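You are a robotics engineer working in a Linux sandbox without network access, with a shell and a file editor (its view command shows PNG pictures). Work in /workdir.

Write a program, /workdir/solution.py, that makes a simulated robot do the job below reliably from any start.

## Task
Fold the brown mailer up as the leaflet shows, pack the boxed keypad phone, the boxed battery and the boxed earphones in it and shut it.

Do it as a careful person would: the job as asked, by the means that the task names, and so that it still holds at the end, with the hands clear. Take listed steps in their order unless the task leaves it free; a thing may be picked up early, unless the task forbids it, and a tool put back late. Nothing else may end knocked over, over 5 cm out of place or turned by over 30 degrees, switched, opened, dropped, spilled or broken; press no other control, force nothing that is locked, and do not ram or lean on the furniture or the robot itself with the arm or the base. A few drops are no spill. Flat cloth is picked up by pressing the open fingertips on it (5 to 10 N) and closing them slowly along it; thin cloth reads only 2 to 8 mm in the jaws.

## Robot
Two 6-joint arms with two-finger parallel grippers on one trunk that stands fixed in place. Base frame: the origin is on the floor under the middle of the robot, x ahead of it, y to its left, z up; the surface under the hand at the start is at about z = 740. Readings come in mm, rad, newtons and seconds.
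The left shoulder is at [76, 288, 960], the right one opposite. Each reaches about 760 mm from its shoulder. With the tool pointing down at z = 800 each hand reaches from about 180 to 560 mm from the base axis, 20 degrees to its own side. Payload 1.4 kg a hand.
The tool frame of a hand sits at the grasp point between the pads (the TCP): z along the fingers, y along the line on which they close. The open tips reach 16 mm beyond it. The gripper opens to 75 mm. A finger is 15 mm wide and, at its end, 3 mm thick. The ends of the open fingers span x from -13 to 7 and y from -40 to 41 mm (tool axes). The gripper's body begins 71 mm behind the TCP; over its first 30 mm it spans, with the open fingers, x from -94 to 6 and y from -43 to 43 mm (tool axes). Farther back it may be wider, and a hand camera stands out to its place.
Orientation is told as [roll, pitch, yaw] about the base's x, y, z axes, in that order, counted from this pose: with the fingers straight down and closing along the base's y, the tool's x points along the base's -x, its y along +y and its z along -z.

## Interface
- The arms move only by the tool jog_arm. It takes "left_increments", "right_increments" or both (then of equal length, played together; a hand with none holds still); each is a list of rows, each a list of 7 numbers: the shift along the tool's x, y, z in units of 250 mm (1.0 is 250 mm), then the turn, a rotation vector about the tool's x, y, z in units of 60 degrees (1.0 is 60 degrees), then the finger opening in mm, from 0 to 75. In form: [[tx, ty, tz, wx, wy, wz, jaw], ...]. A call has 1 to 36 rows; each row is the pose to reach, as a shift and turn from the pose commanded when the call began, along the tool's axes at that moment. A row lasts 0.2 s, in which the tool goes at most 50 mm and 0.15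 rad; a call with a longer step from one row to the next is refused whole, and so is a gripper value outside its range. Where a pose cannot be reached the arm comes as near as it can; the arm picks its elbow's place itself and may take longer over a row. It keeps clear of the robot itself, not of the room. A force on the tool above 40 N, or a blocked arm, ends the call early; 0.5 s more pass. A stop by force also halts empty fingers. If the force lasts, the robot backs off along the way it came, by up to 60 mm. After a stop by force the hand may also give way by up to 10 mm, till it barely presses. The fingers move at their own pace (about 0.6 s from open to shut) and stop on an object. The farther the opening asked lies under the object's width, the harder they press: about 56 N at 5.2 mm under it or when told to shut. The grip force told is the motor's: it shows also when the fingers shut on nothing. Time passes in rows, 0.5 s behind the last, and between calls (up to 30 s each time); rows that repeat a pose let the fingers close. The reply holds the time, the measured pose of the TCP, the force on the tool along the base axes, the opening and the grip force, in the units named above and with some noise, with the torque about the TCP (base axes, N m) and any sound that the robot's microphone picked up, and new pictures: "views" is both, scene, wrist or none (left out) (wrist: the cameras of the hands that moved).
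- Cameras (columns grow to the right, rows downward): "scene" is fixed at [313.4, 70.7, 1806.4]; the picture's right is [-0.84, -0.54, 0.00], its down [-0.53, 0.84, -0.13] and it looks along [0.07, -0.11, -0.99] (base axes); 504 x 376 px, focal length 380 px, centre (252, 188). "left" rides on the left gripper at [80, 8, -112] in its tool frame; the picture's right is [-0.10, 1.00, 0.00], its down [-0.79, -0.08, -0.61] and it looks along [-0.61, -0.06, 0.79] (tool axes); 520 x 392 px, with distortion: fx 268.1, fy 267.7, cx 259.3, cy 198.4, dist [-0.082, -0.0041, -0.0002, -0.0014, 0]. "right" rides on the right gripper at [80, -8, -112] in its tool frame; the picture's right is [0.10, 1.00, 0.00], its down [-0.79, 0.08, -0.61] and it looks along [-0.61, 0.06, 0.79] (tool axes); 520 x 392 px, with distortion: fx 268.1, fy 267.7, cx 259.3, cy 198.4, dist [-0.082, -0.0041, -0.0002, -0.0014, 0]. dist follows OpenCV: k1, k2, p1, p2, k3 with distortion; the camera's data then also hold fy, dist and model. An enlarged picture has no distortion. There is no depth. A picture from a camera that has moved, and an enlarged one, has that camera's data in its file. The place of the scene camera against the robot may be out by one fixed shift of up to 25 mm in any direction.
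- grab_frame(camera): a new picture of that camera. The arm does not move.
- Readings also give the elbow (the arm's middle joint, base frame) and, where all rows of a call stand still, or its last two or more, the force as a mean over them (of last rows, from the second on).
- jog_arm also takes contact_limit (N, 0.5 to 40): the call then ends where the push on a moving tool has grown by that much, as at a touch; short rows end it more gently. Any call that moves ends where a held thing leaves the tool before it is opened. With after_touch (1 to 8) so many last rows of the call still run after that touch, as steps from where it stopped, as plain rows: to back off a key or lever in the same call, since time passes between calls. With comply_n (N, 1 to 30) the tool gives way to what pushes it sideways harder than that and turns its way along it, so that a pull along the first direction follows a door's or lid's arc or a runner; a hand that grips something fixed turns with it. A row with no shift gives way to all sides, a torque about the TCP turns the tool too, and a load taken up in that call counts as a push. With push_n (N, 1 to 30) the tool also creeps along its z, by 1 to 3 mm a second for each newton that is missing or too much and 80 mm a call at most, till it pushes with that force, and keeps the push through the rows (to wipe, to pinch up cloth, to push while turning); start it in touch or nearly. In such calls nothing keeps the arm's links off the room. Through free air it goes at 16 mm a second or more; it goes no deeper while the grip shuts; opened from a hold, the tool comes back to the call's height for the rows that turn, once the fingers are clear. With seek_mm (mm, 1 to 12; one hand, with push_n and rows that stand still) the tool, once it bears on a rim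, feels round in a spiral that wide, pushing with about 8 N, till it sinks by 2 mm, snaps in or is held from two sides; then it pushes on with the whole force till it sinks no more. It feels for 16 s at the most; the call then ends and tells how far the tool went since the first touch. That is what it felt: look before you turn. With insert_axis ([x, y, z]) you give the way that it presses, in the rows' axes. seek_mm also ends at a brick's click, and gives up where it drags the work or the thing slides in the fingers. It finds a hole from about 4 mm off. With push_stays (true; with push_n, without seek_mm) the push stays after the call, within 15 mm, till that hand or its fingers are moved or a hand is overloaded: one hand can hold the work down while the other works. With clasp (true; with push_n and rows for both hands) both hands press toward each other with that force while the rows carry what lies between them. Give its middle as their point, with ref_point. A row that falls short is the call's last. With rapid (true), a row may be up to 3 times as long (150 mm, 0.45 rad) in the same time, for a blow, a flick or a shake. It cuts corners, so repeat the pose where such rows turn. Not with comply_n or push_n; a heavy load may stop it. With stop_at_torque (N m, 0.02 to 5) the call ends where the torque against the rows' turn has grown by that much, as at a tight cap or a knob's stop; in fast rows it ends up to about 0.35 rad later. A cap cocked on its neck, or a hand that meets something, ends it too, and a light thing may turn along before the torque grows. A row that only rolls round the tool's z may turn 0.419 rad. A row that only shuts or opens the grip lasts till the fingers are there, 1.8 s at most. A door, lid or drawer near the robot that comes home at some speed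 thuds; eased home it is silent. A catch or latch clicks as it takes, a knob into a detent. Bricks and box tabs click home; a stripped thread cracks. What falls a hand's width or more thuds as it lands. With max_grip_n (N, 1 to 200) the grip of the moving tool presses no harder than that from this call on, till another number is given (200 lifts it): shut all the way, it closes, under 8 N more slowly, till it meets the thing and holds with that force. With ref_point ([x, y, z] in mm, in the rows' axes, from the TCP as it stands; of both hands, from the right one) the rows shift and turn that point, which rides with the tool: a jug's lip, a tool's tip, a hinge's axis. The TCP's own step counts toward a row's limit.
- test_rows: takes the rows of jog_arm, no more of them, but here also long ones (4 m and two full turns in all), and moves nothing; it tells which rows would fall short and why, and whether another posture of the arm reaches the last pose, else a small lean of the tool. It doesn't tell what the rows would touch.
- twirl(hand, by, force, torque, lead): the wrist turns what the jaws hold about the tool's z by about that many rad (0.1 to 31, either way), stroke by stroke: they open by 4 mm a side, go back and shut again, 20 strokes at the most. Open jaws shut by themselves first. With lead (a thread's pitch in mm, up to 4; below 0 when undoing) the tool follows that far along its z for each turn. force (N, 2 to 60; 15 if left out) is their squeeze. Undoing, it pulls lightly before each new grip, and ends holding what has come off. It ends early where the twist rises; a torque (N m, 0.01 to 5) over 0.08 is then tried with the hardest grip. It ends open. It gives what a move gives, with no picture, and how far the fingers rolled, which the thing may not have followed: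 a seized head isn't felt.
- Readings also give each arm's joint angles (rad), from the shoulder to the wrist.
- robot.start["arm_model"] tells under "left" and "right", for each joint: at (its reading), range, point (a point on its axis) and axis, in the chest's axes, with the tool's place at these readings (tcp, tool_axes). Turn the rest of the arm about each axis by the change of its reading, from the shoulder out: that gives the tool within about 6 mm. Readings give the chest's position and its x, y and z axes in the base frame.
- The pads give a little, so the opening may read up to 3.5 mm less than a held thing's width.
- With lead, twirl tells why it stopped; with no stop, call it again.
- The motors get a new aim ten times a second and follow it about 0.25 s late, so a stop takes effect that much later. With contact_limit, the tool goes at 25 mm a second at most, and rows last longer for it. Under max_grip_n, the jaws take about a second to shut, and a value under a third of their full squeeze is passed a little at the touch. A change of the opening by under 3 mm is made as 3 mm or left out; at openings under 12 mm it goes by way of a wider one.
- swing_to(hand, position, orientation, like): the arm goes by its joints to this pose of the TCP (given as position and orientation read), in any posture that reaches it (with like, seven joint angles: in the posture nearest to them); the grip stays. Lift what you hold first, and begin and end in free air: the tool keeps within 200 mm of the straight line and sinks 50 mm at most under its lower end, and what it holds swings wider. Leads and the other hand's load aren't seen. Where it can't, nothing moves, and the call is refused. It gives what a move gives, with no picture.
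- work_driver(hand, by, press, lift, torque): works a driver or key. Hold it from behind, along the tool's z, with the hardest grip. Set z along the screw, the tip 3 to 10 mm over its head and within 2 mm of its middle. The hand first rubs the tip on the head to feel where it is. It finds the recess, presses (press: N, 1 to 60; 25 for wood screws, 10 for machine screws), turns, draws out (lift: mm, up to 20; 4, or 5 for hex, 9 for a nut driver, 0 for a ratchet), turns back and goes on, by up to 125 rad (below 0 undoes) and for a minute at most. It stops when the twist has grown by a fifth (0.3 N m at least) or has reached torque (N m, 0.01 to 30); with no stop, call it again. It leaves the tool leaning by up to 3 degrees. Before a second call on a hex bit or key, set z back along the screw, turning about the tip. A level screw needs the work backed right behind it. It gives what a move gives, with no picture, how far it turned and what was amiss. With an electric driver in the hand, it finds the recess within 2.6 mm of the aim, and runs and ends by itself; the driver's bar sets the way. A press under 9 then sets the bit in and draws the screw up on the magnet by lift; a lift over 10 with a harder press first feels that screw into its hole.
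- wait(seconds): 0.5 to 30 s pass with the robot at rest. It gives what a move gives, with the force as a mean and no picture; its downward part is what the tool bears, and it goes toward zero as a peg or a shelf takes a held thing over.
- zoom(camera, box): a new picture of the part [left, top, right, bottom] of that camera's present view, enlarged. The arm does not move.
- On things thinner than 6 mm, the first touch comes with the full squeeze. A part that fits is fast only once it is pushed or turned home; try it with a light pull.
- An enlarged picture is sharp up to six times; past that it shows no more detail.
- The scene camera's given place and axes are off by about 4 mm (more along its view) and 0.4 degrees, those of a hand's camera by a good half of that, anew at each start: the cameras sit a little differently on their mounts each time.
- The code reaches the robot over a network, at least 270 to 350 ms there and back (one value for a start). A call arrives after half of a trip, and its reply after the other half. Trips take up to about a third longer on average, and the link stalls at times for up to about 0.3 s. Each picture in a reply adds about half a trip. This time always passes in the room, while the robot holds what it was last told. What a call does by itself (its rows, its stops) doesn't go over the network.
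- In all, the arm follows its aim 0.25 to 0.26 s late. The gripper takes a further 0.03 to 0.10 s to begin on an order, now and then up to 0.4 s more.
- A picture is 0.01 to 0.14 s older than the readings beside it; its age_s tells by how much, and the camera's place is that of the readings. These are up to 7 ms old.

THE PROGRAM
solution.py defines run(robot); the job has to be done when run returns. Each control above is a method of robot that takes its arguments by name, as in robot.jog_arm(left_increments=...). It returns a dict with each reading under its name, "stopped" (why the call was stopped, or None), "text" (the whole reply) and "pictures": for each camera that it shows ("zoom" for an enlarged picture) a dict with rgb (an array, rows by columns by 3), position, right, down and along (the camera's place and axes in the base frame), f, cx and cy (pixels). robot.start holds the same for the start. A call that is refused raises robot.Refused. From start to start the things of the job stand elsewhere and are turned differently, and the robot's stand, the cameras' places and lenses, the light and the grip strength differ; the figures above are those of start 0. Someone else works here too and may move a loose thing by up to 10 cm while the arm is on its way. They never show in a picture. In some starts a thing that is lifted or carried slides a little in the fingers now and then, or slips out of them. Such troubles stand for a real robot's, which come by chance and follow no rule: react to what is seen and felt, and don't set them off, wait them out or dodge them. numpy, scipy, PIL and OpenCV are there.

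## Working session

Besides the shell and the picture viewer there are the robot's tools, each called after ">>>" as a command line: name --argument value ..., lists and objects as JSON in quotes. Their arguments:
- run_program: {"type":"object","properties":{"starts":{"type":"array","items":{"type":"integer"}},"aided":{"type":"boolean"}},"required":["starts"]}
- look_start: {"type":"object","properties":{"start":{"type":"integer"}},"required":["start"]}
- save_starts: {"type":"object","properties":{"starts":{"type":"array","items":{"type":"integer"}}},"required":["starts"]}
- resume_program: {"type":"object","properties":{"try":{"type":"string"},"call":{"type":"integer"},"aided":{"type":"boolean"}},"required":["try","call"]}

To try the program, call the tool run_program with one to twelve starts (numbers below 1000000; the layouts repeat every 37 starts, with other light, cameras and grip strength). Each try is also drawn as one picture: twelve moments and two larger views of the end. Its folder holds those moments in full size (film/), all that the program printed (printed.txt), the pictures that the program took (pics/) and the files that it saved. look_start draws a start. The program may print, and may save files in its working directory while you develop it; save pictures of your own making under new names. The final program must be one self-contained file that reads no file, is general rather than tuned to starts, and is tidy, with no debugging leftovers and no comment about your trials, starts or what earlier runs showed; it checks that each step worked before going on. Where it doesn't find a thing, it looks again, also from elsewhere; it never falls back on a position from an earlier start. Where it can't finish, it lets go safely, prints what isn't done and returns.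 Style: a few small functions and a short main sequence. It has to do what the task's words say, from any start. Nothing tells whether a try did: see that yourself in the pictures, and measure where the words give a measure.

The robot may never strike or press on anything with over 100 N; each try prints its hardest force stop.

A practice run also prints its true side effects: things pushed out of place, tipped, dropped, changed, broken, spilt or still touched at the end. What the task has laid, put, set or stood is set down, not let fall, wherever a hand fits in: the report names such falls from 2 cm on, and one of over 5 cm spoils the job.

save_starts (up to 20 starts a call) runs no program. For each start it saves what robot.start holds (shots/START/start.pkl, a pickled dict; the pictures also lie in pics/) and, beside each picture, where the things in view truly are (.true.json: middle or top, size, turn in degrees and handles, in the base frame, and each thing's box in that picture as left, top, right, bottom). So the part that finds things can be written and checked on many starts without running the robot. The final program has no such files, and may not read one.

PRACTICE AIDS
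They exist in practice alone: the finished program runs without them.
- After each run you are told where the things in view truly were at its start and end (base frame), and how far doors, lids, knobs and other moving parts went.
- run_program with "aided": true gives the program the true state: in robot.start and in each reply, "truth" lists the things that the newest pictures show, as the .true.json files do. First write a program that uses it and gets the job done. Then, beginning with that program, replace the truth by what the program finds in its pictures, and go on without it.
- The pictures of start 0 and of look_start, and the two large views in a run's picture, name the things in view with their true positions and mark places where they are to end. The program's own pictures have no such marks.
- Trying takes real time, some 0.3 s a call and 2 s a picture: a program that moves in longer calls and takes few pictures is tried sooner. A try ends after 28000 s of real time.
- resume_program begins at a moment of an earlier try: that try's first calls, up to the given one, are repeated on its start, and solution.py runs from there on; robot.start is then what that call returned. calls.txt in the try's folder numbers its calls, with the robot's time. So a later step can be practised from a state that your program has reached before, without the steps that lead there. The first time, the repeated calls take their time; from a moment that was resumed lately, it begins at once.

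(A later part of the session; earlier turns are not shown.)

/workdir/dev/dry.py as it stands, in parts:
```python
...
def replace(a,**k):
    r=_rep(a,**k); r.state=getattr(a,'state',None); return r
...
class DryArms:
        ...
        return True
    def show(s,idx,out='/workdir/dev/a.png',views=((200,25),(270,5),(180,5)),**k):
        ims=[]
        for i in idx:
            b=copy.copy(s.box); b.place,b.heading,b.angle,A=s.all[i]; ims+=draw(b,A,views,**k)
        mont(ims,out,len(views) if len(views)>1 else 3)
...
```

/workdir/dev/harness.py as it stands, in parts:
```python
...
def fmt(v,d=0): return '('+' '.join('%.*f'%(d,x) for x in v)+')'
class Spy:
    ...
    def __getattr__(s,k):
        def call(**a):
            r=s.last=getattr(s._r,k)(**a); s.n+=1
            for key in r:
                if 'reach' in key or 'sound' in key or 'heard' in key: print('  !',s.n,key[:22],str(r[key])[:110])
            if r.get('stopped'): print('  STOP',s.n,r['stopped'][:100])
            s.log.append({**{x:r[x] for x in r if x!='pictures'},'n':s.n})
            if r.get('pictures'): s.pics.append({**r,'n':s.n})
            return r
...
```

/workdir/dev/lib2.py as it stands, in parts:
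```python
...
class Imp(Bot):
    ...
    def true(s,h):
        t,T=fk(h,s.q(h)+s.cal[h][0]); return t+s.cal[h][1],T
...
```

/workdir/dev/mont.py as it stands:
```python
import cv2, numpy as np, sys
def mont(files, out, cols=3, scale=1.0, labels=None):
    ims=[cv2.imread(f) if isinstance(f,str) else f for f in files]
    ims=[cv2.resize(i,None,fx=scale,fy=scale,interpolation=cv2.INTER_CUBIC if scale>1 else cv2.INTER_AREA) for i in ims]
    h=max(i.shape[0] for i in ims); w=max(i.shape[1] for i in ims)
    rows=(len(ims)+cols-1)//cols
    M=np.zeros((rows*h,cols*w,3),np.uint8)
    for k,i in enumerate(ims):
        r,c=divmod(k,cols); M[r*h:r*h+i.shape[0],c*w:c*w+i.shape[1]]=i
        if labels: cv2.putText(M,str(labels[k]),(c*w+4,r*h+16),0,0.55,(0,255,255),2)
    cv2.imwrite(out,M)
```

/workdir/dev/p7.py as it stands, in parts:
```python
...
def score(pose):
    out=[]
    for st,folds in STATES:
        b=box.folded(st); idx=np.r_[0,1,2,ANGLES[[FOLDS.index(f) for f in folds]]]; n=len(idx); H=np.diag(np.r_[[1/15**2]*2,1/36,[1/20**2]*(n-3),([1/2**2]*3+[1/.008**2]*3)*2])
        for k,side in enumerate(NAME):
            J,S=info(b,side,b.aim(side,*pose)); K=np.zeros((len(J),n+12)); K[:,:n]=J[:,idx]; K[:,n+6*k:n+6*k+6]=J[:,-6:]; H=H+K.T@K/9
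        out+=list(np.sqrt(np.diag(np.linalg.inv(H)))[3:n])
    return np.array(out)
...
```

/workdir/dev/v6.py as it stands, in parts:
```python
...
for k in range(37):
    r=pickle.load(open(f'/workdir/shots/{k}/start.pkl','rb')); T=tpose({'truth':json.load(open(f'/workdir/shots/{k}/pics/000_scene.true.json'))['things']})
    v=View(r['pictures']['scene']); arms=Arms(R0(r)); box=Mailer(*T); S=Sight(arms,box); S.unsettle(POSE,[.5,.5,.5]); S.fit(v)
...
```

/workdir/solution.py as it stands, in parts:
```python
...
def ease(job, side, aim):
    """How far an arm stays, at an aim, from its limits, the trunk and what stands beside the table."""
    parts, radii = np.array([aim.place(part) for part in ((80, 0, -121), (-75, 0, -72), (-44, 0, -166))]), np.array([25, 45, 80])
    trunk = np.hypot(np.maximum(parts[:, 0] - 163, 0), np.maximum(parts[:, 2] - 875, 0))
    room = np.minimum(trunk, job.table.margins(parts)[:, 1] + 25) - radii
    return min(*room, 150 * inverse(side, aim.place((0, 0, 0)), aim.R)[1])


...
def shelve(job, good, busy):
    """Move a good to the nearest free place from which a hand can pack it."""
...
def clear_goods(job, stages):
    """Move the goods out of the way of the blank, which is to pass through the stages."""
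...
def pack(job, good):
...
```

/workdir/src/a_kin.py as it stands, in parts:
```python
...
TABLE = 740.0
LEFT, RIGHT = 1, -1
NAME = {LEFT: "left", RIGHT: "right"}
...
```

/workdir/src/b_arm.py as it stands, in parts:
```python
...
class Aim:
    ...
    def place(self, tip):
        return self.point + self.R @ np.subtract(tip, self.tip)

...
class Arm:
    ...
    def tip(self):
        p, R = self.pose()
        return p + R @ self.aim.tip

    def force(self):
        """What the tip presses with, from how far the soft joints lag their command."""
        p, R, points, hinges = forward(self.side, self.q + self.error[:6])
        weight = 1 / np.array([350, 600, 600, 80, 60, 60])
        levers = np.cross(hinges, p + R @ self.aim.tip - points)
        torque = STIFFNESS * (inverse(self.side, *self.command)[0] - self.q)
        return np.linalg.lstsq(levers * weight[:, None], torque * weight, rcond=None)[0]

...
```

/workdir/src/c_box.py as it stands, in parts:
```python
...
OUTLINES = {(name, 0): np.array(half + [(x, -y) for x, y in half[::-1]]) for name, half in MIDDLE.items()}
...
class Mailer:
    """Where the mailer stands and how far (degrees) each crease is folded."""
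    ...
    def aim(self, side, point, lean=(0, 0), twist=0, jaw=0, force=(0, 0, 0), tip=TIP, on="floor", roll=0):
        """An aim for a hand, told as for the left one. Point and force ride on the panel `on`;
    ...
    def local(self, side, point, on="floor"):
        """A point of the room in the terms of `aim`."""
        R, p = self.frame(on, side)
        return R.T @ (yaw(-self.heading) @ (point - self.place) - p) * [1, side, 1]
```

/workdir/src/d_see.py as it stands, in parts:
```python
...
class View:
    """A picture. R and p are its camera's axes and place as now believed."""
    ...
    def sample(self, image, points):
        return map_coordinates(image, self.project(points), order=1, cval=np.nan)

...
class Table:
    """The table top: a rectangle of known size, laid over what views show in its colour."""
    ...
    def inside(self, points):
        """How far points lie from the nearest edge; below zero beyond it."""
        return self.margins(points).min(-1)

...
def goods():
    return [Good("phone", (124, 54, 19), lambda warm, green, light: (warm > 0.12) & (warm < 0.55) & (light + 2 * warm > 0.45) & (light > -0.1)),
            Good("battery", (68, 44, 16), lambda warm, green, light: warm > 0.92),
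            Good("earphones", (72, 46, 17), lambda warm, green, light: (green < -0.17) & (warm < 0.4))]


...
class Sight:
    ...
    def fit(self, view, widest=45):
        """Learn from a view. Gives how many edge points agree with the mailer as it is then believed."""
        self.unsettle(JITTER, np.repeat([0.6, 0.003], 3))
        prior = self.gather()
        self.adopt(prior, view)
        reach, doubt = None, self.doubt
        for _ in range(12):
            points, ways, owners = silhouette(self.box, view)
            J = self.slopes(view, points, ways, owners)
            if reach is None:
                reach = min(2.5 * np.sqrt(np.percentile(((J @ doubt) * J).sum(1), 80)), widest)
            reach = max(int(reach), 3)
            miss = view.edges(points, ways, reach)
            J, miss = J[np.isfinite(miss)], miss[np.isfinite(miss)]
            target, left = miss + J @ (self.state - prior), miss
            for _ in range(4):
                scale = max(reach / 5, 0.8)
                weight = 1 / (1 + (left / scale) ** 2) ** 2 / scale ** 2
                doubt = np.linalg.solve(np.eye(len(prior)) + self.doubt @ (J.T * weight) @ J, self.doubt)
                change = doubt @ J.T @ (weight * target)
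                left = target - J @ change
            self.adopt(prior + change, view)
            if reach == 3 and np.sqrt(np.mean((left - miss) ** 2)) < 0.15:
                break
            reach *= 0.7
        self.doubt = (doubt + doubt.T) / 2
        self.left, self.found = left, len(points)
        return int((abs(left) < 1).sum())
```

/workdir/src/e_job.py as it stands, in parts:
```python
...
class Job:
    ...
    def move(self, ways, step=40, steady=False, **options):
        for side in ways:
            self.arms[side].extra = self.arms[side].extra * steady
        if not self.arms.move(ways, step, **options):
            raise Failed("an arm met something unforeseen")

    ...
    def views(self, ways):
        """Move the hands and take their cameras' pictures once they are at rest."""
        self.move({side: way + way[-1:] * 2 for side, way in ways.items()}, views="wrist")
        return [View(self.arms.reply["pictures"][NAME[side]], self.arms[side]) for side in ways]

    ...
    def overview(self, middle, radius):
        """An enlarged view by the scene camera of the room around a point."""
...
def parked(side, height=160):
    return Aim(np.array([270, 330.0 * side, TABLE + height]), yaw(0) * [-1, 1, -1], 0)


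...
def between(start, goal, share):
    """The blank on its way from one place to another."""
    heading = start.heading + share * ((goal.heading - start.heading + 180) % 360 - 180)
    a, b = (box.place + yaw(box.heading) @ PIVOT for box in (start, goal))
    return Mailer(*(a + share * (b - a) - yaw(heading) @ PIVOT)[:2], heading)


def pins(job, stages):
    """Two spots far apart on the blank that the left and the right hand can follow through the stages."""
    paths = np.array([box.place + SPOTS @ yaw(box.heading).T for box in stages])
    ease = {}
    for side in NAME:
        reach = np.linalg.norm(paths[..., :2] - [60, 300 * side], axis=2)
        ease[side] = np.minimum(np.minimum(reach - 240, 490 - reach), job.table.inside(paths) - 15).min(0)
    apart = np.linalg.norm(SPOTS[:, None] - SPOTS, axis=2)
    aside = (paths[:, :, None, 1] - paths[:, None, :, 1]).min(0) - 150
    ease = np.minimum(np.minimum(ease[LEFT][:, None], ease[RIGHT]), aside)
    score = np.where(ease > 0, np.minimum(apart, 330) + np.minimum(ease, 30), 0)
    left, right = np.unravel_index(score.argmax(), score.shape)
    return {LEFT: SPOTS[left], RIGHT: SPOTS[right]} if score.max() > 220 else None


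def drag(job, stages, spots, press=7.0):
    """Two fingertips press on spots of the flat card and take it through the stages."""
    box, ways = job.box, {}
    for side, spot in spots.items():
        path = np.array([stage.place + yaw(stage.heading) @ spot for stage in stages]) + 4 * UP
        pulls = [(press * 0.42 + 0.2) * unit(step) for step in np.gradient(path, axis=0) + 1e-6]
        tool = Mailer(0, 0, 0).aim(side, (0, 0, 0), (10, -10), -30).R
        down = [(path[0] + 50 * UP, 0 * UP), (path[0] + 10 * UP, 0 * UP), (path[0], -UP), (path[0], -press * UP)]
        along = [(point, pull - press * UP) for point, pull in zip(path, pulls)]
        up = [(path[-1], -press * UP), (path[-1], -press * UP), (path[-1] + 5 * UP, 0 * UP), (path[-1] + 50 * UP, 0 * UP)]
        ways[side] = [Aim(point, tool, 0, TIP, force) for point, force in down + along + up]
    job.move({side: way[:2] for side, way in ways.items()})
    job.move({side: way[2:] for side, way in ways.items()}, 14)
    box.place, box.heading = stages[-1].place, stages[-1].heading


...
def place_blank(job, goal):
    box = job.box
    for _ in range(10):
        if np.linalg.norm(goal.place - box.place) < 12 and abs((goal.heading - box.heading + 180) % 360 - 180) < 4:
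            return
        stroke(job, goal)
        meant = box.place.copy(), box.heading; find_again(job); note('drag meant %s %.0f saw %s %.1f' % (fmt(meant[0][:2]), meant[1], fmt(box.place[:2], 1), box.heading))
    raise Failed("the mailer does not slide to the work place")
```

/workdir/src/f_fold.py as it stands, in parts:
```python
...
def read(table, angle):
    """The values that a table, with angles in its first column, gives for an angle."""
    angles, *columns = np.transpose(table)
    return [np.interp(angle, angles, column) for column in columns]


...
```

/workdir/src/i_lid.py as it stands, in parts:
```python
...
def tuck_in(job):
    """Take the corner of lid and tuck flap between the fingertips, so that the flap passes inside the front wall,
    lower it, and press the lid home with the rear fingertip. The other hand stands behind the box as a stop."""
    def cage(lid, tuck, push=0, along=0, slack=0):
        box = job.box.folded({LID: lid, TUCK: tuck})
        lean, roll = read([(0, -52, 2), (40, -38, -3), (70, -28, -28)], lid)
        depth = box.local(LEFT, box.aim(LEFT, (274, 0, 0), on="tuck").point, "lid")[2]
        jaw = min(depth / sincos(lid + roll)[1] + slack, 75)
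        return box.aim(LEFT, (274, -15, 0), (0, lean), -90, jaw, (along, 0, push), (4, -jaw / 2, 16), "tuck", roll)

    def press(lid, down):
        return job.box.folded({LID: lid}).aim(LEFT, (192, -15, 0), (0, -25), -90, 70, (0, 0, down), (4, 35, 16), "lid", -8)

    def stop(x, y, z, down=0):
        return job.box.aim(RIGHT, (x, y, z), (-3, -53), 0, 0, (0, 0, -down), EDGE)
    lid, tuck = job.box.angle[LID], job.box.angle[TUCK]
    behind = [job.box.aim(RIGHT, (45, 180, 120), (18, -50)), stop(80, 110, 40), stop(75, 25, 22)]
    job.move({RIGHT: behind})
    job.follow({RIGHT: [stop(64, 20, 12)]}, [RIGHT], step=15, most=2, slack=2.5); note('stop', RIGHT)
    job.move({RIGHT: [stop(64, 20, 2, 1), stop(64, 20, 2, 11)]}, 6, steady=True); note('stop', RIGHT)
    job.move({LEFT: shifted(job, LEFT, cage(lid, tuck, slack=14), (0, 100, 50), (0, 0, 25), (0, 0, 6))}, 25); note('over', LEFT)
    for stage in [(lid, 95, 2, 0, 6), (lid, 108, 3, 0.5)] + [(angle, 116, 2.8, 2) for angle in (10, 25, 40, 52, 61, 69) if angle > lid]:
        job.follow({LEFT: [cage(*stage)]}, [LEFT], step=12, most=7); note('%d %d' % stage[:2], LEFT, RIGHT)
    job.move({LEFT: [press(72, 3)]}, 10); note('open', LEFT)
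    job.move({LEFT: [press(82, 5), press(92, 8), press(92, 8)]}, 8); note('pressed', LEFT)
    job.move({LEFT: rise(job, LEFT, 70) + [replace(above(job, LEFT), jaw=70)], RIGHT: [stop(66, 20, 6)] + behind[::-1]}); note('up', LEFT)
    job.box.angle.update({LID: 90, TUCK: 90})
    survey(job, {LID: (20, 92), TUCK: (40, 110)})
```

>>> resume_program --try "060_start30" --call 535 --aided true

```text
start 30: the program ran to its end; ended at 1153 s after 53 calls; force stops 0; side effects: none; picture: runs/061_start30/film.png
truly, at the start (base frame, mm): brown mailer middle [409.0, -78.0, 741.0], turned -84.0 degrees; boxed keypad phone middle [569.0, 327.0, 749.0], turned 131.0 degrees; brown mailer inside top [413.0, -78.0, 743.0], turned -84.0 degrees; boxed battery middle [599.0, -274.0, 748.0], turned 30.0 degrees; boxed earphones middle [608.0, -383.0, 748.0], turned -61.0 degrees; brown mailer left front ear middle [308.0, 34.0, 741.0], turned to -0.0 degrees (shut 90.0, open 0.0); brown mailer left outer wall middle [396.0, 51.0, 741.0], turned to -0.0 degrees (shut 90.0, open 0.0); brown mailer left wall top middle [393.0, 86.0, 741.0], turned to 0.0 degrees (shut 90.0, open 0.0); brown mailer left inner wall middle [390.0, 120.0, 741.0], turned to 0.0 degrees (shut 90.0, open 0.0); brown mailer front wall middle [319.0, -87.0, 741.0], turned to 0.0 degrees (shut 90.0, open 0.0); brown mailer left back ear middle [486.0, 51.0, 741.0], turned to 0.0 degrees (shut 90.0, open 0.0); brown mailer back wall middle [499.0, -70.0, 741.0], turned to -0.0 degrees (shut 90.0, open 0.0); brown mailer right front ear middle [332.0, -208.0, 741.0], turned to -0.0 degrees (shut 90.0, open 0.0); brown mailer right outer wall middle [421.0, -208.0, 741.0], turned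 to -0.0 degrees (shut 90.0, open 0.0); brown mailer left lid wing middle [577.0, 49.0, 741.0], turned to 0.0 degrees (shut 90.0, open 0.0); brown mailer right inner wall middle [428.0, -277.0, 741.0], turned to 0.0 degrees (shut 90.0, open 0.0)
truly, at the end (base frame, mm): brown mailer middle [445.0, -10.0, 741.0], turned -92.0 degrees; brown mailer right wall top middle [441.0, -105.0, 805.0], turned to 81.5 degrees (shut 90.0, open 0.0); brown mailer left wall top middle [448.0, 86.0, 805.0], turned to 80.7 degrees (shut 90.0, open 0.0); brown mailer right outer wall middle [441.0, -108.0, 773.0], turned to 89.6 degrees (shut 90.0, open 0.0); brown mailer left outer wall middle [448.0, 89.0, 773.0], turned to 89.6 degrees (shut 90.0, open 0.0); brown mailer right inner wall middle [441.0, -101.0, 775.0], turned to 97.8 degrees (shut 90.0, open 0.0); brown mailer right lid wing middle [442.0, -97.0, 779.0], turned to 89.1 degrees (shut 90.0, open 0.0); brown mailer left inner wall middle [448.0, 82.0, 775.0], turned to 98.5 degrees (shut 90.0, open 0.0); brown mailer left lid wing middle [448.0, 78.0, 779.0], turned to 89.1 degrees (shut 90.0, open 0.0); brown mailer lid middle [445.0, -10.0, 802.0], turned to 91.1 degrees (shut 90.0, open 0.0); brown mailer tuck flap middle [388.0, -8.0, 772.0], turned to 88.5 degrees (shut 90.0, open 0.0); brown mailer front wall middle [385.0, -7.0, 773.0], turned to 89.2 degrees (shut 90.0, open 0.0); brown mailer back wall middle [503.0, -12.0, 773.0], turned to 91.2 degrees (shut 90.0, open 0.0)
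truly, parts that move: brown mailer left front ear turns from 90 (shut) to 0 (open) degrees: -0 at the start, -0 to -0 on the way, -0 at the end; brown mailer left outer wall turns from 90 (shut) to 0 (open) degrees: -0 at the start, -0 to 89.6 on the way, 89.6 at the end; brown mailer left wall top turns from 90 (shut) to 0 (open) degrees: 0 at the start, 0 to 80.7 on the way, 80.7 at the end; brown mailer left inner wall turns from 90 (shut) to 0 (open) degrees: 0 at the start, 0 to 98.8 on the way, 98.5 at the end; brown mailer front wall turns from 90 (shut) to 0 (open) degrees: 0 at the start, 0 to 91.2 on the way, 89.2 at the end; brown mailer left back ear turns from 90 (shut) to 0 (open) degrees: 0 at the start, 0 to 0 on the way, 0 at the end; brown mailer back wall turns from 90 (shut) to 0 (open) degrees: -0 at the start, -0 to 91.2 on the way, 91.2 at the end; brown mailer right front ear turns from 90 (shut) to 0 (open) degrees: -0 at the start, -0 to -0 on the way, -0 at the end
541 stop r(65 21 13) F(0.5 -0.5 0.7) M(447 -11) h-2 t0 bac=89.1 iR=98 oR=89.6 rR=81.2 lid=-1.3 wR=81.9 fro=90.1 iL=98.7 oL=89.6 rL=80.6 wL=79
542 stop r(62 23 -1) F(0.2 -0.7 -10.7)  
543 over l(29 -13 199) F(0.1 -1.0 -1.0) w52  tuc=75.6
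545 0 95 l(26 -14 179) F(-0.1 -0.4 -2.3) w45 r(62 22 -1) F(0.2 -0.5 -10.5)  tuc=96.1 bac=90 lid=3.7
546 0 108 l(24 -13 169) F(0.8 -1.1 -3.5) w38 r(62 22 -1) F(0.2 -0.5 -10.5)  tuc=112.5 lid=1.7
548 10 116 l(12 -14 155) F(0.2 -0.6 -3.3) w37 r(62 22 -1) F(0.2 -0.5 -10.5)  tuc=124.4 lid=5.8
556 25 116 l(-8 -16 144) F(-2.1 -1.6 -4.6) w40 r(62 22 -1) F(0.2 -0.5 -10.5) M(446 -11) h-2 t0 tuc=123.1 lid=15.2
565 40 116 l(-27 -17 123) F(-3.1 -0.5 -6.3) w45 r(62 22 -1) F(0.2 -0.5 -10.5)  lid=29 wR=84.9 wL=85.8
572 52 116 l(-39 -12 100) F(2.8 -1.0 -2.9) w45 r(62 22 -1) F(0.2 -0.5 -10.5) M(448 -10) h-2 t0 tuc=119.6 lid=51.8 wR=88.1 wL=88.1
580 61 116 l(-39 -17 89) F(-1.7 -0.5 -3.0) w46 r(62 22 -1) F(0.1 -0.4 -10.5) M(447 -10) h-2 t0 tuc=127.9
583 69 116 l(-45 -16 73) F(-0.1 -0.8 -4.7) w47 r(62 22 -1) F(0.1 -0.4 -10.5) M(446 -10) h-2 t0 tuc=124.9 lid=63.1
584 open l(2 -17 95) F(-1.8 -0.1 -3.5) w70 M(446 -11) h-2 t0 tuc=104.6 lid=60.7
585 pressed l(-9 -13 63) F(-0.5 0.5 -6.9) w70 M(445 -10) h-2 t0 lid=91.1 tuc=88.5
586 up l(-50 150 259) F(-0.2 0.1 0.4) w70  
587  see 712 (431.6 -6.4) -1.5 /(445 -10) -2 lid=87.2/91.1 tuc=86.5/88.5
```

```bash
cd /workdir && python - <<'E'
s=open('src/i_lid.py').read()
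s=s.replace("""        lean, roll = read([(0, -52, 2), (40, -38, -3), (70, -28, -28)], lid)
        depth = box.local(LEFT, box.aim(LEFT, (274, 0, 0), on="tuck").point, "lid")[2]""","""        x, lean, roll = read([(0, 274, -52, 2), (40, 274, -38, -3), (61, 273, -30, -21), (74, 268, -28, -28)], lid)
        depth = box.local(LEFT, box.aim(LEFT, (x, 0, 0), on="tuck").point, "lid")[2]""").replace("box.aim(LEFT, (274, -15, 0), (0, lean)","box.aim(LEFT, (x, -15, 0), (0, lean)")
s=s.replace("[(angle, 116, 2.8, 2) for angle in (10, 25, 40, 52, 61, 69) if angle > lid]","[(angle, 113, 2.8, 2.5) for angle in (10, 25, 40, 52, 62, 74) if angle > lid]")
s=s.replace("[press(72, 3)]","[press(76, 5)]").replace("press(82, 5), press(92, 8)","press(84, 6), press(92, 8)")
open('src/i_lid.py','w').write(s)
E
cat > dev/maps.py <<'E'
from dry import *
import pickle,json
ks=eval(sys.argv[1]); ims=[]
G2=np.stack(np.meshgrid(np.arange(1000,100,-3.0),np.arange(600,-700,-3.0),[TABLE],indexing='ij'),-1)[:,:,0]
px=lambda p:(int((600-p[1])/3),int((1000-p[0])/3))
for k in ks:
    v=View(pickle.load(open(f'/workdir/shots/{k}/start.pkl','rb'))['pictures']['scene'])
    im=np.ascontiguousarray(np.clip(np.nan_to_num(np.stack([v.sample(v.rgb[...,c],G2) for c in (2,1,0)],-1)),0,255).astype('u1'))
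    b=Mailer(400,-10,0)
    for o in OUTLINES.values(): cv2.polylines(im,[np.array([px(b.place+[x,y,0]) for x,y in o])],True,(0,0,255),1)
    cv2.putText(im,str(k),(5,20),0,.7,(0,255,255),2); ims.append(im)
mont(ims,'/workdir/dev/a.png',4)
E
cd dev && python maps.py "[2,3,4,5,24,34,35,19,23,25,27,13]"
```

```text
(no output)
```

View /workdir/dev/a.png

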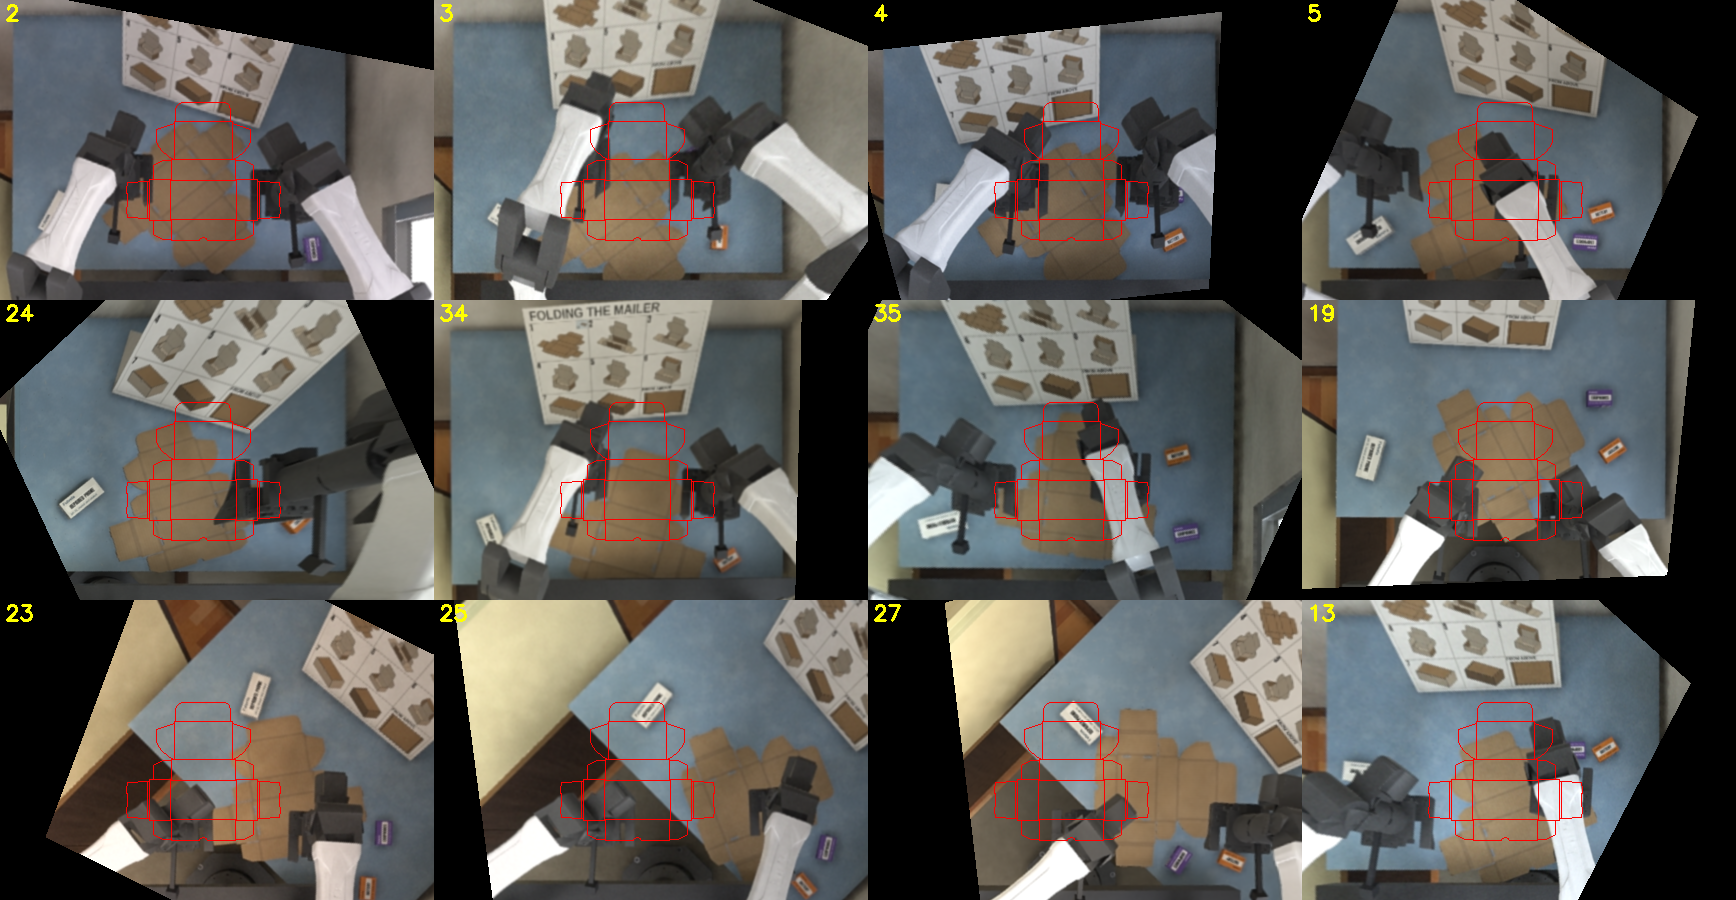

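```bash
cd /workdir && cat > dev/x22.py <<'E'
def main(job):
    job.move({s:[parked(s,200)] for s in NAME})
    job.overview(np.array([650,-10,TABLE]),300)
    O=Mailer(0,0,0)
    job.move({RIGHT:[O.aim(RIGHT,(520,110,100),(48,-10),-60),O.aim(RIGHT,(540,110,25),(48,-10),-60)]})
    for x in range(560,700,15):
        job.move({RIGHT:[O.aim(RIGHT,(x,110,25),(48,-10),-60)]},10)
        print(x,fmt(job.arms[RIGHT].tip()),fmt(job.arms[RIGHT].force(),1))
        if job.arms[RIGHT].force()[0]>4: break
    job.overview(np.array([650,-10,TABLE]),300)
    job.views({RIGHT:[O.aim(RIGHT,(520,110,60),(48,-10),-60)],LEFT:[O.aim(LEFT,(560,280,70),(30,-50),-30)]})
RESUME=None
E
./mk x22
```

```text
(no output)
```

>>> run_program --starts '[24]' --aided true

```text
start 24: the program ran to its end; ended at 25 s after 15 calls; force stops 0; side effects: none; picture: runs/062_start24/film.png
truly, at the start (base frame, mm): brown mailer middle [339.0, 36.0, 741.0], turned -74.0 degrees; boxed keypad phone middle [407.0, 358.0, 749.0], turned -51.0 degrees; brown mailer inside top [343.0, 37.0, 743.0], turned -74.0 degrees; boxed battery middle [344.0, -275.0, 748.0], turned 134.0 degrees; boxed earphones middle [469.0, -312.0, 748.0], turned -137.0 degrees; brown mailer right front ear middle [288.0, -106.0, 741.0], turned to -0.0 degrees (shut 90.0, open 0.0); brown mailer left outer wall middle [303.0, 161.0, 741.0], turned to -0.0 degrees (shut 90.0, open 0.0); brown mailer left wall top middle [293.0, 194.0, 741.0], turned to 0.0 degrees (shut 90.0, open 0.0); brown mailer right wall top middle [386.0, -122.0, 741.0], turned to 0.0 degrees (shut 90.0, open 0.0); brown mailer right outer wall middle [376.0, -89.0, 741.0], turned to -0.0 degrees (shut 90.0, open 0.0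); brown mailer right inner wall middle [395.0, -155.0, 741.0], turned to 0.0 degrees (shut 90.0, open 0.0); brown mailer left front ear middle [220.0, 127.0, 741.0], turned to -0.0 degrees (shut 90.0, open 0.0); brown mailer left inner wall middle [283.0, 227.0, 741.0], turned to 0.0 degrees (shut 90.0, open 0.0); brown mailer left back ear middle [391.0, 177.0, 741.0], turned to 0.0 degrees (shut 90.0, open 0.0); brown mailer front wall middle [253.0, 10.0, 741.0], turned to 0.0 degrees (shut 90.0, open 0.0); brown mailer back wall middle [426.0, 61.0, 741.0], turned to -0.0 degrees (shut 90.0, open 0.0)
truly, at the end (base frame, mm): brown mailer middle [339.0, 36.0, 741.0], turned -74.0 degrees; boxed keypad phone middle [407.0, 358.0, 749.0], turned -51.0 degrees; brown mailer inside top [343.0, 37.0, 743.0], turned -74.0 degrees; boxed battery middle [344.0, -275.0, 748.0], turned 134.0 degrees; boxed earphones middle [469.0, -312.0, 748.0], turned -137.0 degrees; brown mailer right back ear middle [459.0, -55.0, 741.0], turned to 0.0 degrees (shut 90.0, open 0.0); brown mailer right lid wing middle [543.0, -19.0, 741.0], turned to 0.0 degrees (shut 90.0, open 0.0); brown mailer right inner wall middle [395.0, -155.0, 741.0], turned to 0.0 degrees (shut 90.0, open 0.0); brown mailer right wall top middle [386.0, -122.0, 741.0], turned to 0.0 degrees (shut 90.0, open 0.0); brown mailer left lid wing middle [481.0, 192.0, 741.0], turned to 0.0 degrees (shut 90.0, open 0.0); brown mailer right outer wall middle [376.0, -89.0, 741.0], turned to -0.0 degrees (shut 90.0, open 0.0); brown mailer tuck flap middle [593.0, 110.0, 741.0], turned to -0.0 degrees (shut 90.0, open 0.0); brown mailer back wall middle [426.0, 61.0, 741.0], turned to -0.0 degrees (shut 90.0, open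 0.0); brown mailer left back ear middle [391.0, 177.0, 741.0], turned to 0.0 degrees (shut 90.0, open 0.0); brown mailer lid middle [512.0, 86.0, 741.0], turned to -0.0 degrees (shut 90.0, open 0.0); brown mailer right front ear middle [288.0, -106.0, 741.0], turned to -0.0 degrees (shut 90.0, open 0.0)
truly, parts that move: brown mailer right front ear turns from 90 (shut) to 0 (open) degrees: -0 at the start, -0 to -0 on the way, -0 at the end; brown mailer left outer wall turns from 90 (shut) to 0 (open) degrees: -0 at the start, -0 to -0 on the way, -0 at the end; brown mailer left wall top turns from 90 (shut) to 0 (open) degrees: 0 at the start, 0 to 0 on the way, 0 at the end; brown mailer right wall top turns from 90 (shut) to 0 (open) degrees: 0 at the start, 0 to 0 on the way, 0 at the end; brown mailer right outer wall turns from 90 (shut) to 0 (open) degrees: -0 at the start, -0 to -0 on the way, -0 at the end; brown mailer right inner wall turns from 90 (shut) to 0 (open) degrees: 0 at the start, 0 to 0 on the way, 0 at the end; brown mailer left front ear turns from 90 (shut) to 0 (open) degrees: -0 at the start, -0 to -0 on the way, -0 at the end; brown mailer left inner wall turns from 90 (shut) to 0 (open) degrees: 0 at the start, 0 to 0 on the way, 0 at the end
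560 (560 -109 768) (1.2 0.1 -1.2)
575 (575 -108 767) (1.1 0.1 -1.1)
590 (589 -109 766) (1.1 0.0 -1.1)
605 (604 -110 767) (1.0 0.0 -1.1)
620 (619 -109 768) (1.4 0.1 -1.4)
635 (634 -109 769) (2.2 0.3 -2.0)
650 (650 -110 770) (2.1 0.4 -2.0)
665 (665 -109 771) (2.3 0.4 -2.3)
680 (681 -110 771) (2.1 0.4 -2.1)
695 (696 -109 772) (2.3 0.4 -2.3)
```

```bash
cd /workdir && ls runs/062_start24/pics; cat dev/mont.py; python - <<'E'
import sys,glob,cv2; sys.path.insert(0,'dev')
from mont import mont
f=sorted(glob.glob('runs/062_start24/pics/*.png'))[-4:]
mont([cv2.resize(cv2.imread(x),(640,480)) for x in f],'dev/a.png',2)
E
```

```text
000_left.json
000_left.png
000_right.json
000_right.png
000_scene.json
000_scene.png
002_zoom.json
002_zoom.png
017_zoom.json
017_zoom.png
018_left.json
018_left.png
018_right.json
018_right.png
import cv2, numpy as np, sys
def mont(files, out, cols=3, scale=1.0, labels=None):
    ims=[cv2.imread(f) if isinstance(f,str) else f for f in files]
    ims=[cv2.resize(i,None,fx=scale,fy=scale,interpolation=cv2.INTER_CUBIC if scale>1 else cv2.INTER_AREA) for i in ims]
    h=max(i.shape[0] for i in ims); w=max(i.shape[1] for i in ims)
    rows=(len(ims)+cols-1)//cols
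    M=np.zeros((rows*h,cols*w,3),np.uint8)
    for k,i in enumerate(ims):
        r,c=divmod(k,cols); M[r*h:r*h+i.shape[0],c*w:c*w+i.shape[1]]=i
        if labels: cv2.putText(M,str(labels[k]),(c*w+4,r*h+16),0,0.55,(0,255,255),2)
    cv2.imwrite(out,M)
```

View /workdir/dev/a.png

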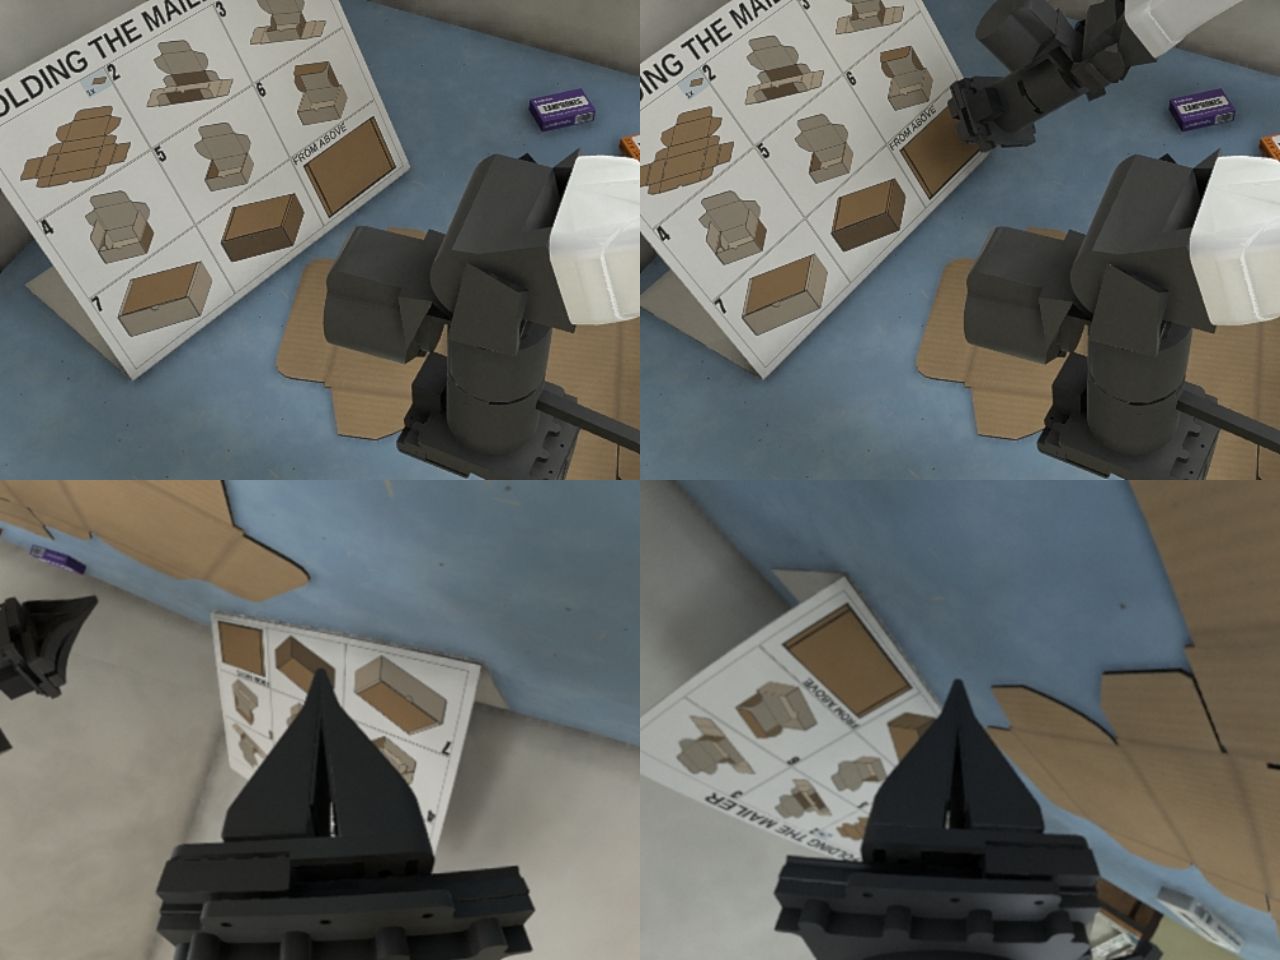

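```bash
cd /workdir && python - <<'E'
s=open('src/e_job.py').read()
s=s.replace("""        ease[side] = np.minimum(np.minimum(reach - 240, 490 - reach), job.table.inside(paths) - 15).min(0)""",
"""        ease[side] = np.min([reach - 240, 500 - reach, paths[..., 0] - 255, job.table.inside(paths) - 15], axis=(0, 1))""")
s=s.replace("(paths[:, :, None, 1] - paths[:, None, :, 1]).min(0) - 150","(paths[:, :, None, 1] - paths[:, None, :, 1]).min(0) - 180")
s=s.replace("aim(side, (0, 0, 0), (10, -10), -30).R","aim(side, (0, 0, 0), (10, -15), -60).R")
s=s.replace("if score.max() > 220 else None","if score.max() > 190 else None")
s=s.replace("""    for _ in range(10):
        if np.linalg.norm(goal.place - box.place) < 12 and abs((goal.heading - box.heading + 180) % 360 - 180) < 4:""","""    for _ in range(12):
        if np.linalg.norm(goal.place - box.place) < 15 and abs((goal.heading - box.heading + 180) % 360 - 180) < 5:""")
open('src/e_job.py','w').write(s)
E
cat > dev/dj.py <<'E'
from dry import *
import dry as _d, pickle, json
_d.checkpoint=lambda n:None
class DrySight:
    def __getattr__(s,k): return lambda *a,**k:300
class DryJob(Job):
    def __init__(s,k):
        s.scene=View(pickle.load(open(f'/workdir/shots/{k}/start.pkl','rb'))['pictures']['scene'])
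        T={t['name'].split()[-1]:t for t in json.load(open(f'/workdir/shots/{k}/pics/000_scene.true.json'))['things']}
        try: s.table=pickle.load(open(f'/workdir/dev/cache/t{k}.pkl','rb'))
        except Exception: s.table=Table([s.scene]); pickle.dump(s.table,open(f'/workdir/dev/cache/t{k}.pkl','wb'))
        s.T=T; s.box=Mailer(*LAY[k%37]); s.arms=DryArms(s.box); s.sight=DrySight(); s.goods=goods()
    def look(s,ways): s.move(ways); return 500
    def move(s,ways,step=40,**k): s.arms.move(ways,step)
    def follow(s,ways,*a,**k): s.arms.move(ways,9); return True
    def overview(s,*a): return None
    def views(s,ways): s.move(ways); return [None]
    def report(s):
        return ' | '.join(k+' '+' '.join(t for v,t in rec.values()) for k,rec,_ in s.arms.out if rec)
LAY=eval("{0:(556,-79,148),1:(418,195,-78),2:(453,75,-141),3:(380,91,-144),4:(405,55,-147),5:(316,28,23),6:(411,169,-67),7:(325,61,3),8:(425,-10,25),9:(388,102,-146),10:(437,-60,-9),11:(457,37,-138),12:(401,78,2),13:(306,-64,20),14:(466,16,30),15:(433,-40,-145),16:(372,76,22),17:(415,-141,16),18:(473,28,-29),19:(501,51,-63),20:(477,-56,99),21:(498,89,-125),22:(397,-42,136),23:(359,-262,9),24:(339,36,16),25:(378,-311,-69),26:(440,18,-4),27:(437,-188,-92),28:(398,51,71),29:(315,12,17),30:(409,-78,6),31:(467,-4,-36),32:(486,-10,117),33:(399,69,44),34:(245,31,-16),35:(353,-22,-6),36:(386,74,14)}")
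E
mkdir -p dev/cache; cat > dev/p11.py <<'E'
from dj import *
_d.find_again=lambda job:job.move({side:[parked(side)] for side in NAME})
_d.clearance=lambda *a:{}
for k in eval(sys.argv[1]):
    job=DryJob(k); n=[]
    def dr(job,st,sp,press=7.): n.append('%.0f'%np.linalg.norm(np.subtract(sp[1],sp[-1]))); drag(job,st,sp)
    _d.drag=dr
    job.move({side:[parked(side)] for side in NAME}); job.arms.out.clear()
    try: place_blank(job,Mailer(400,-10,0)); r='ok'
    except Failed as e: r='FAIL'
    print(k,r,n,job.report())
E
cd dev && time python p11.py "range(37)"
```

```text
Traceback (most recent call last):
  File "/workdir/dev/p11.py", line 2, in <module>
    _d.find_again=lambda job:job.move({side:[parked(side)] for side in NAME})
    ^^
NameError: name '_d' is not defined. Did you mean: 'id'?

real	0m1.786s
user	0m1.459s
sys	0m0.338s
```

```bash
cd /workdir/dev && sed -i '1a import dry as _d' p11.py && time python p11.py "range(37)"
```

```text
0 ok ['333', '331', '342'] 
1 ok ['341', '331'] 
2 ok ['331', '333', '331'] 
3 ok ['333', '333', '331'] 
4 ok ['333', '333', '331'] 
5 ok ['345'] 
6 ok ['316'] 
7 ok ['341'] 
8 ok ['340'] 
9 ok ['350', '333', '331'] 
10 ok ['331'] 
11 ok ['335', '316'] 
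12 ok ['335'] 
13 ok ['345'] 
14 ok ['342'] 
15 ok ['333', '333', '331'] 
16 ok ['341'] 
17 ok ['331'] 
18 ok ['341'] 
19 ok ['269', '342'] 
20 ok ['331', '342'] 
21 ok ['342', '331'] 
22 ok ['335', '316'] 
23 ok ['385', '342', '349', '306', '316', '323'] 
24 ok ['341'] 
25 FAIL [] 
26 ok ['341'] 
27 FAIL [] 
28 ok ['341', '335'] 
29 ok ['342'] 
30 ok ['341'] 
31 ok ['349'] 
32 ok ['340', '331'] 
33 ok ['330'] 
34 ok ['345'] 
35 ok ['335'] 
36 ok ['335'] 
real	0m40.114s
user	0m39.355s
sys	0m0.362s
```

```bash
cd /workdir/dev && cat > p12.py <<'E'
from dj import *
import dry as _d
_d.clearance=lambda *a:{}
def seen(job,g,v,h=0):
    job.arms[1].width=job.arms[-1].width=g.size[1]-2
    if h: g.place=job.box.place.copy()
    return True
_d.seen_in=seen; _d.survey=lambda *a:None
for k in eval(sys.argv[1]):
    job=DryJob(k); log=[]
    P=pickle.load(open('/workdir/dev/cache/goods.pkl','rb'))[k] if 0 else None
    for g in job.goods:
        t=job.T.get(g.name)
        if t is None: log.append('?'+g.name); g.place=np.array([400,400*(1 if g.name=='phone' else -1),TABLE]); g.heading=0
        else: g.place=np.r_[t['centre'][:2],TABLE]; g.heading=t['yaw']
        g.misfit=0
    def sh(job,g,b):
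        a=g.place.copy(); shelve(job,g,b); log.append('%s %s->%s'%(g.name[:3],fmt(a[:2]),fmt(g.place[:2])))
    _d.shelve=sh
    job.move({side:[parked(side)] for side in NAME}); job.arms.out.clear()
    goal=Mailer(400,-10,0)
    try:
        clear_goods(job,[between(job.box,goal,s) for s in np.linspace(0,1,13)]); log.append('|')
        job.box.place[:2]=422,-10; job.box.heading=0
        for g in job.goods: pack(job,g)
    except Failed as e: log.append(str(e))
    print(k,*log,job.report()[:300])
E
time python p12.py "[k for k in range(37) if k not in (23,25,27)]"
```

```text
0 pho (357 338)->(360 365) ear (305 -235)->(340 -350) | 
1 bat (425 -171)->(420 -335) ear (296 -182)->(520 -350) | set_down:102 r m0.13[4:far+0]
2 | ear (254 -331)->(340 -350) set_down:102 r m0.14[4:q4+0]
3 pho (340 376)->(340 380) bat (298 -237)->(340 -335) ear (544 -175)->(600 -260) | lower:92 r m0.11[1:far+0] | lower:93 r m0.15[0:far+0] | set_down:102 r m-0.07[4:far+0] | shelve:140 r m0.06[0:far+0]
4 bat (284 -298)->(340 -350) ear (416 -293)->(440 -350) | 
5 pho (289 370)->(320 380) bat (356 -301)->(360 -335) ear (270 -254)->(460 -350) | 
6 bat (288 -248)->(340 -335) ear (431 -211)->(440 -350) | pho (283 392)->(320 395) 
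7 pho (426 388)->(420 395) bat (370 -238)->(380 -335) ear (557 -141)->(501 -224) ear (501 -224)->(600 -260) | lower:92 r m0.11[1:far+0] | lower:93 r m0.15[0:far+0] | set_down:102 r m-0.07[4:far+0] | shelve:140 r m0.06[0:far+0]
8 pho (662 327)->(563 314) bat (402 -280)->(400 -335) pho (563 314)->(560 380) | 
9 pho (486 363)->(480 380) bat (366 -229)->(360 -335) | 
10 pho (359 304)->(360 380) ear (518 -336)->(520 -350) | 
11 pho (504 367)->(500 380) bat (416 -261)->(420 -335) | ear (632 -224)->(560 -350) views:17 r m-2.72[0:far+0] | take:79 r m0.14[0:q6+0] | take:81 r m0.14[0:q6+0] | lower:92 r m0.18[0:q6+0]
12 bat (447 -202)->(440 -335) ear (554 -300)->(580 -335) | 
13 pho (477 375)->(480 380) ear (544 -226)->(440 -350) | 
14 pho (370 388)->(380 395) bat (566 -305)->(560 -335) ear (605 -218)->(517 -265) ear (517 -265)->(460 -350) | 
15 pho (298 322)->(320 380) bat (301 -325)->(340 -350) ear (445 -323)->(460 -350) | 
16 pho (452 376)->(460 380) bat (343 -290)->(340 -335) ear (459 -213)->(460 -350) | 
17 pho (332 307)->(340 365) bat (231 -201)->(322 -242) bat (322 -242)->(420 -425) | ear (311 -433)->(340 -440) 
18 pho (435 355)->(440 380) bat (427 -272)->(420 -335) | 
19 bat (544 -319)->(540 -335) | ear (699 -279)->(599 -287) ear (599 -287)->(500 -296) 
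20 pho (294 328)->(320 380) bat (263 -208)->(480 -335) ear (384 -326)->(380 -350) | 
21 pho (354 382)->(360 380) bat (586 -216)->(600 -275) ear (350 -328)->(360 -350) | 
22 pho (347 306)->(340 365) bat (596 -214)->(600 -260) | 
24 pho (407 358)->(400 380) bat (344 -275)->(340 -335) ear (469 -312)->(460 -350) | 
26 bat (430 -277)->(440 -335) | ear (615 -252)->(519 -280) 
28 bat (350 -181)->(520 -335) ear (423 -315)->(420 -350) | 
29 pho (584 281)->(485 295) bat (367 -325)->(360 -335) ear (507 -222)->(600 -260) pho (485 295)->(480 380) | lower:92 r m0.11[1:far+0] | lower:93 r m0.15[0:far+0] | set_down:102 r m-0.07[4:far+0] | shelve:140 r m0.06[0:far+0]
30 pho (569 327)->(560 380) | 
31 pho (383 388)->(380 395) | 
32 bat (445 -300)->(440 -335) ear (594 -212)->(600 -275) | 
33 bat (660 -146)->(600 -230) ear (402 -333)->(400 -350) | 
34 bat (212 -262)->(340 -335) ear (372 -238)->(440 -350) | pho (284 423)->(320 425) views:17 r m0.14[1:trunk+0] | take:79 r m0.14[0:trunk+0] | set_down:102 r m0.15[4:q4+0]
35 pho (321 362)->(320 380) bat (526 -316)->(520 -335) | 
36 bat (447 -255)->(440 -335) ear (293 -211)->(340 -350) | 
real	0m42.521s
user	0m41.838s
sys	0m0.363s
```

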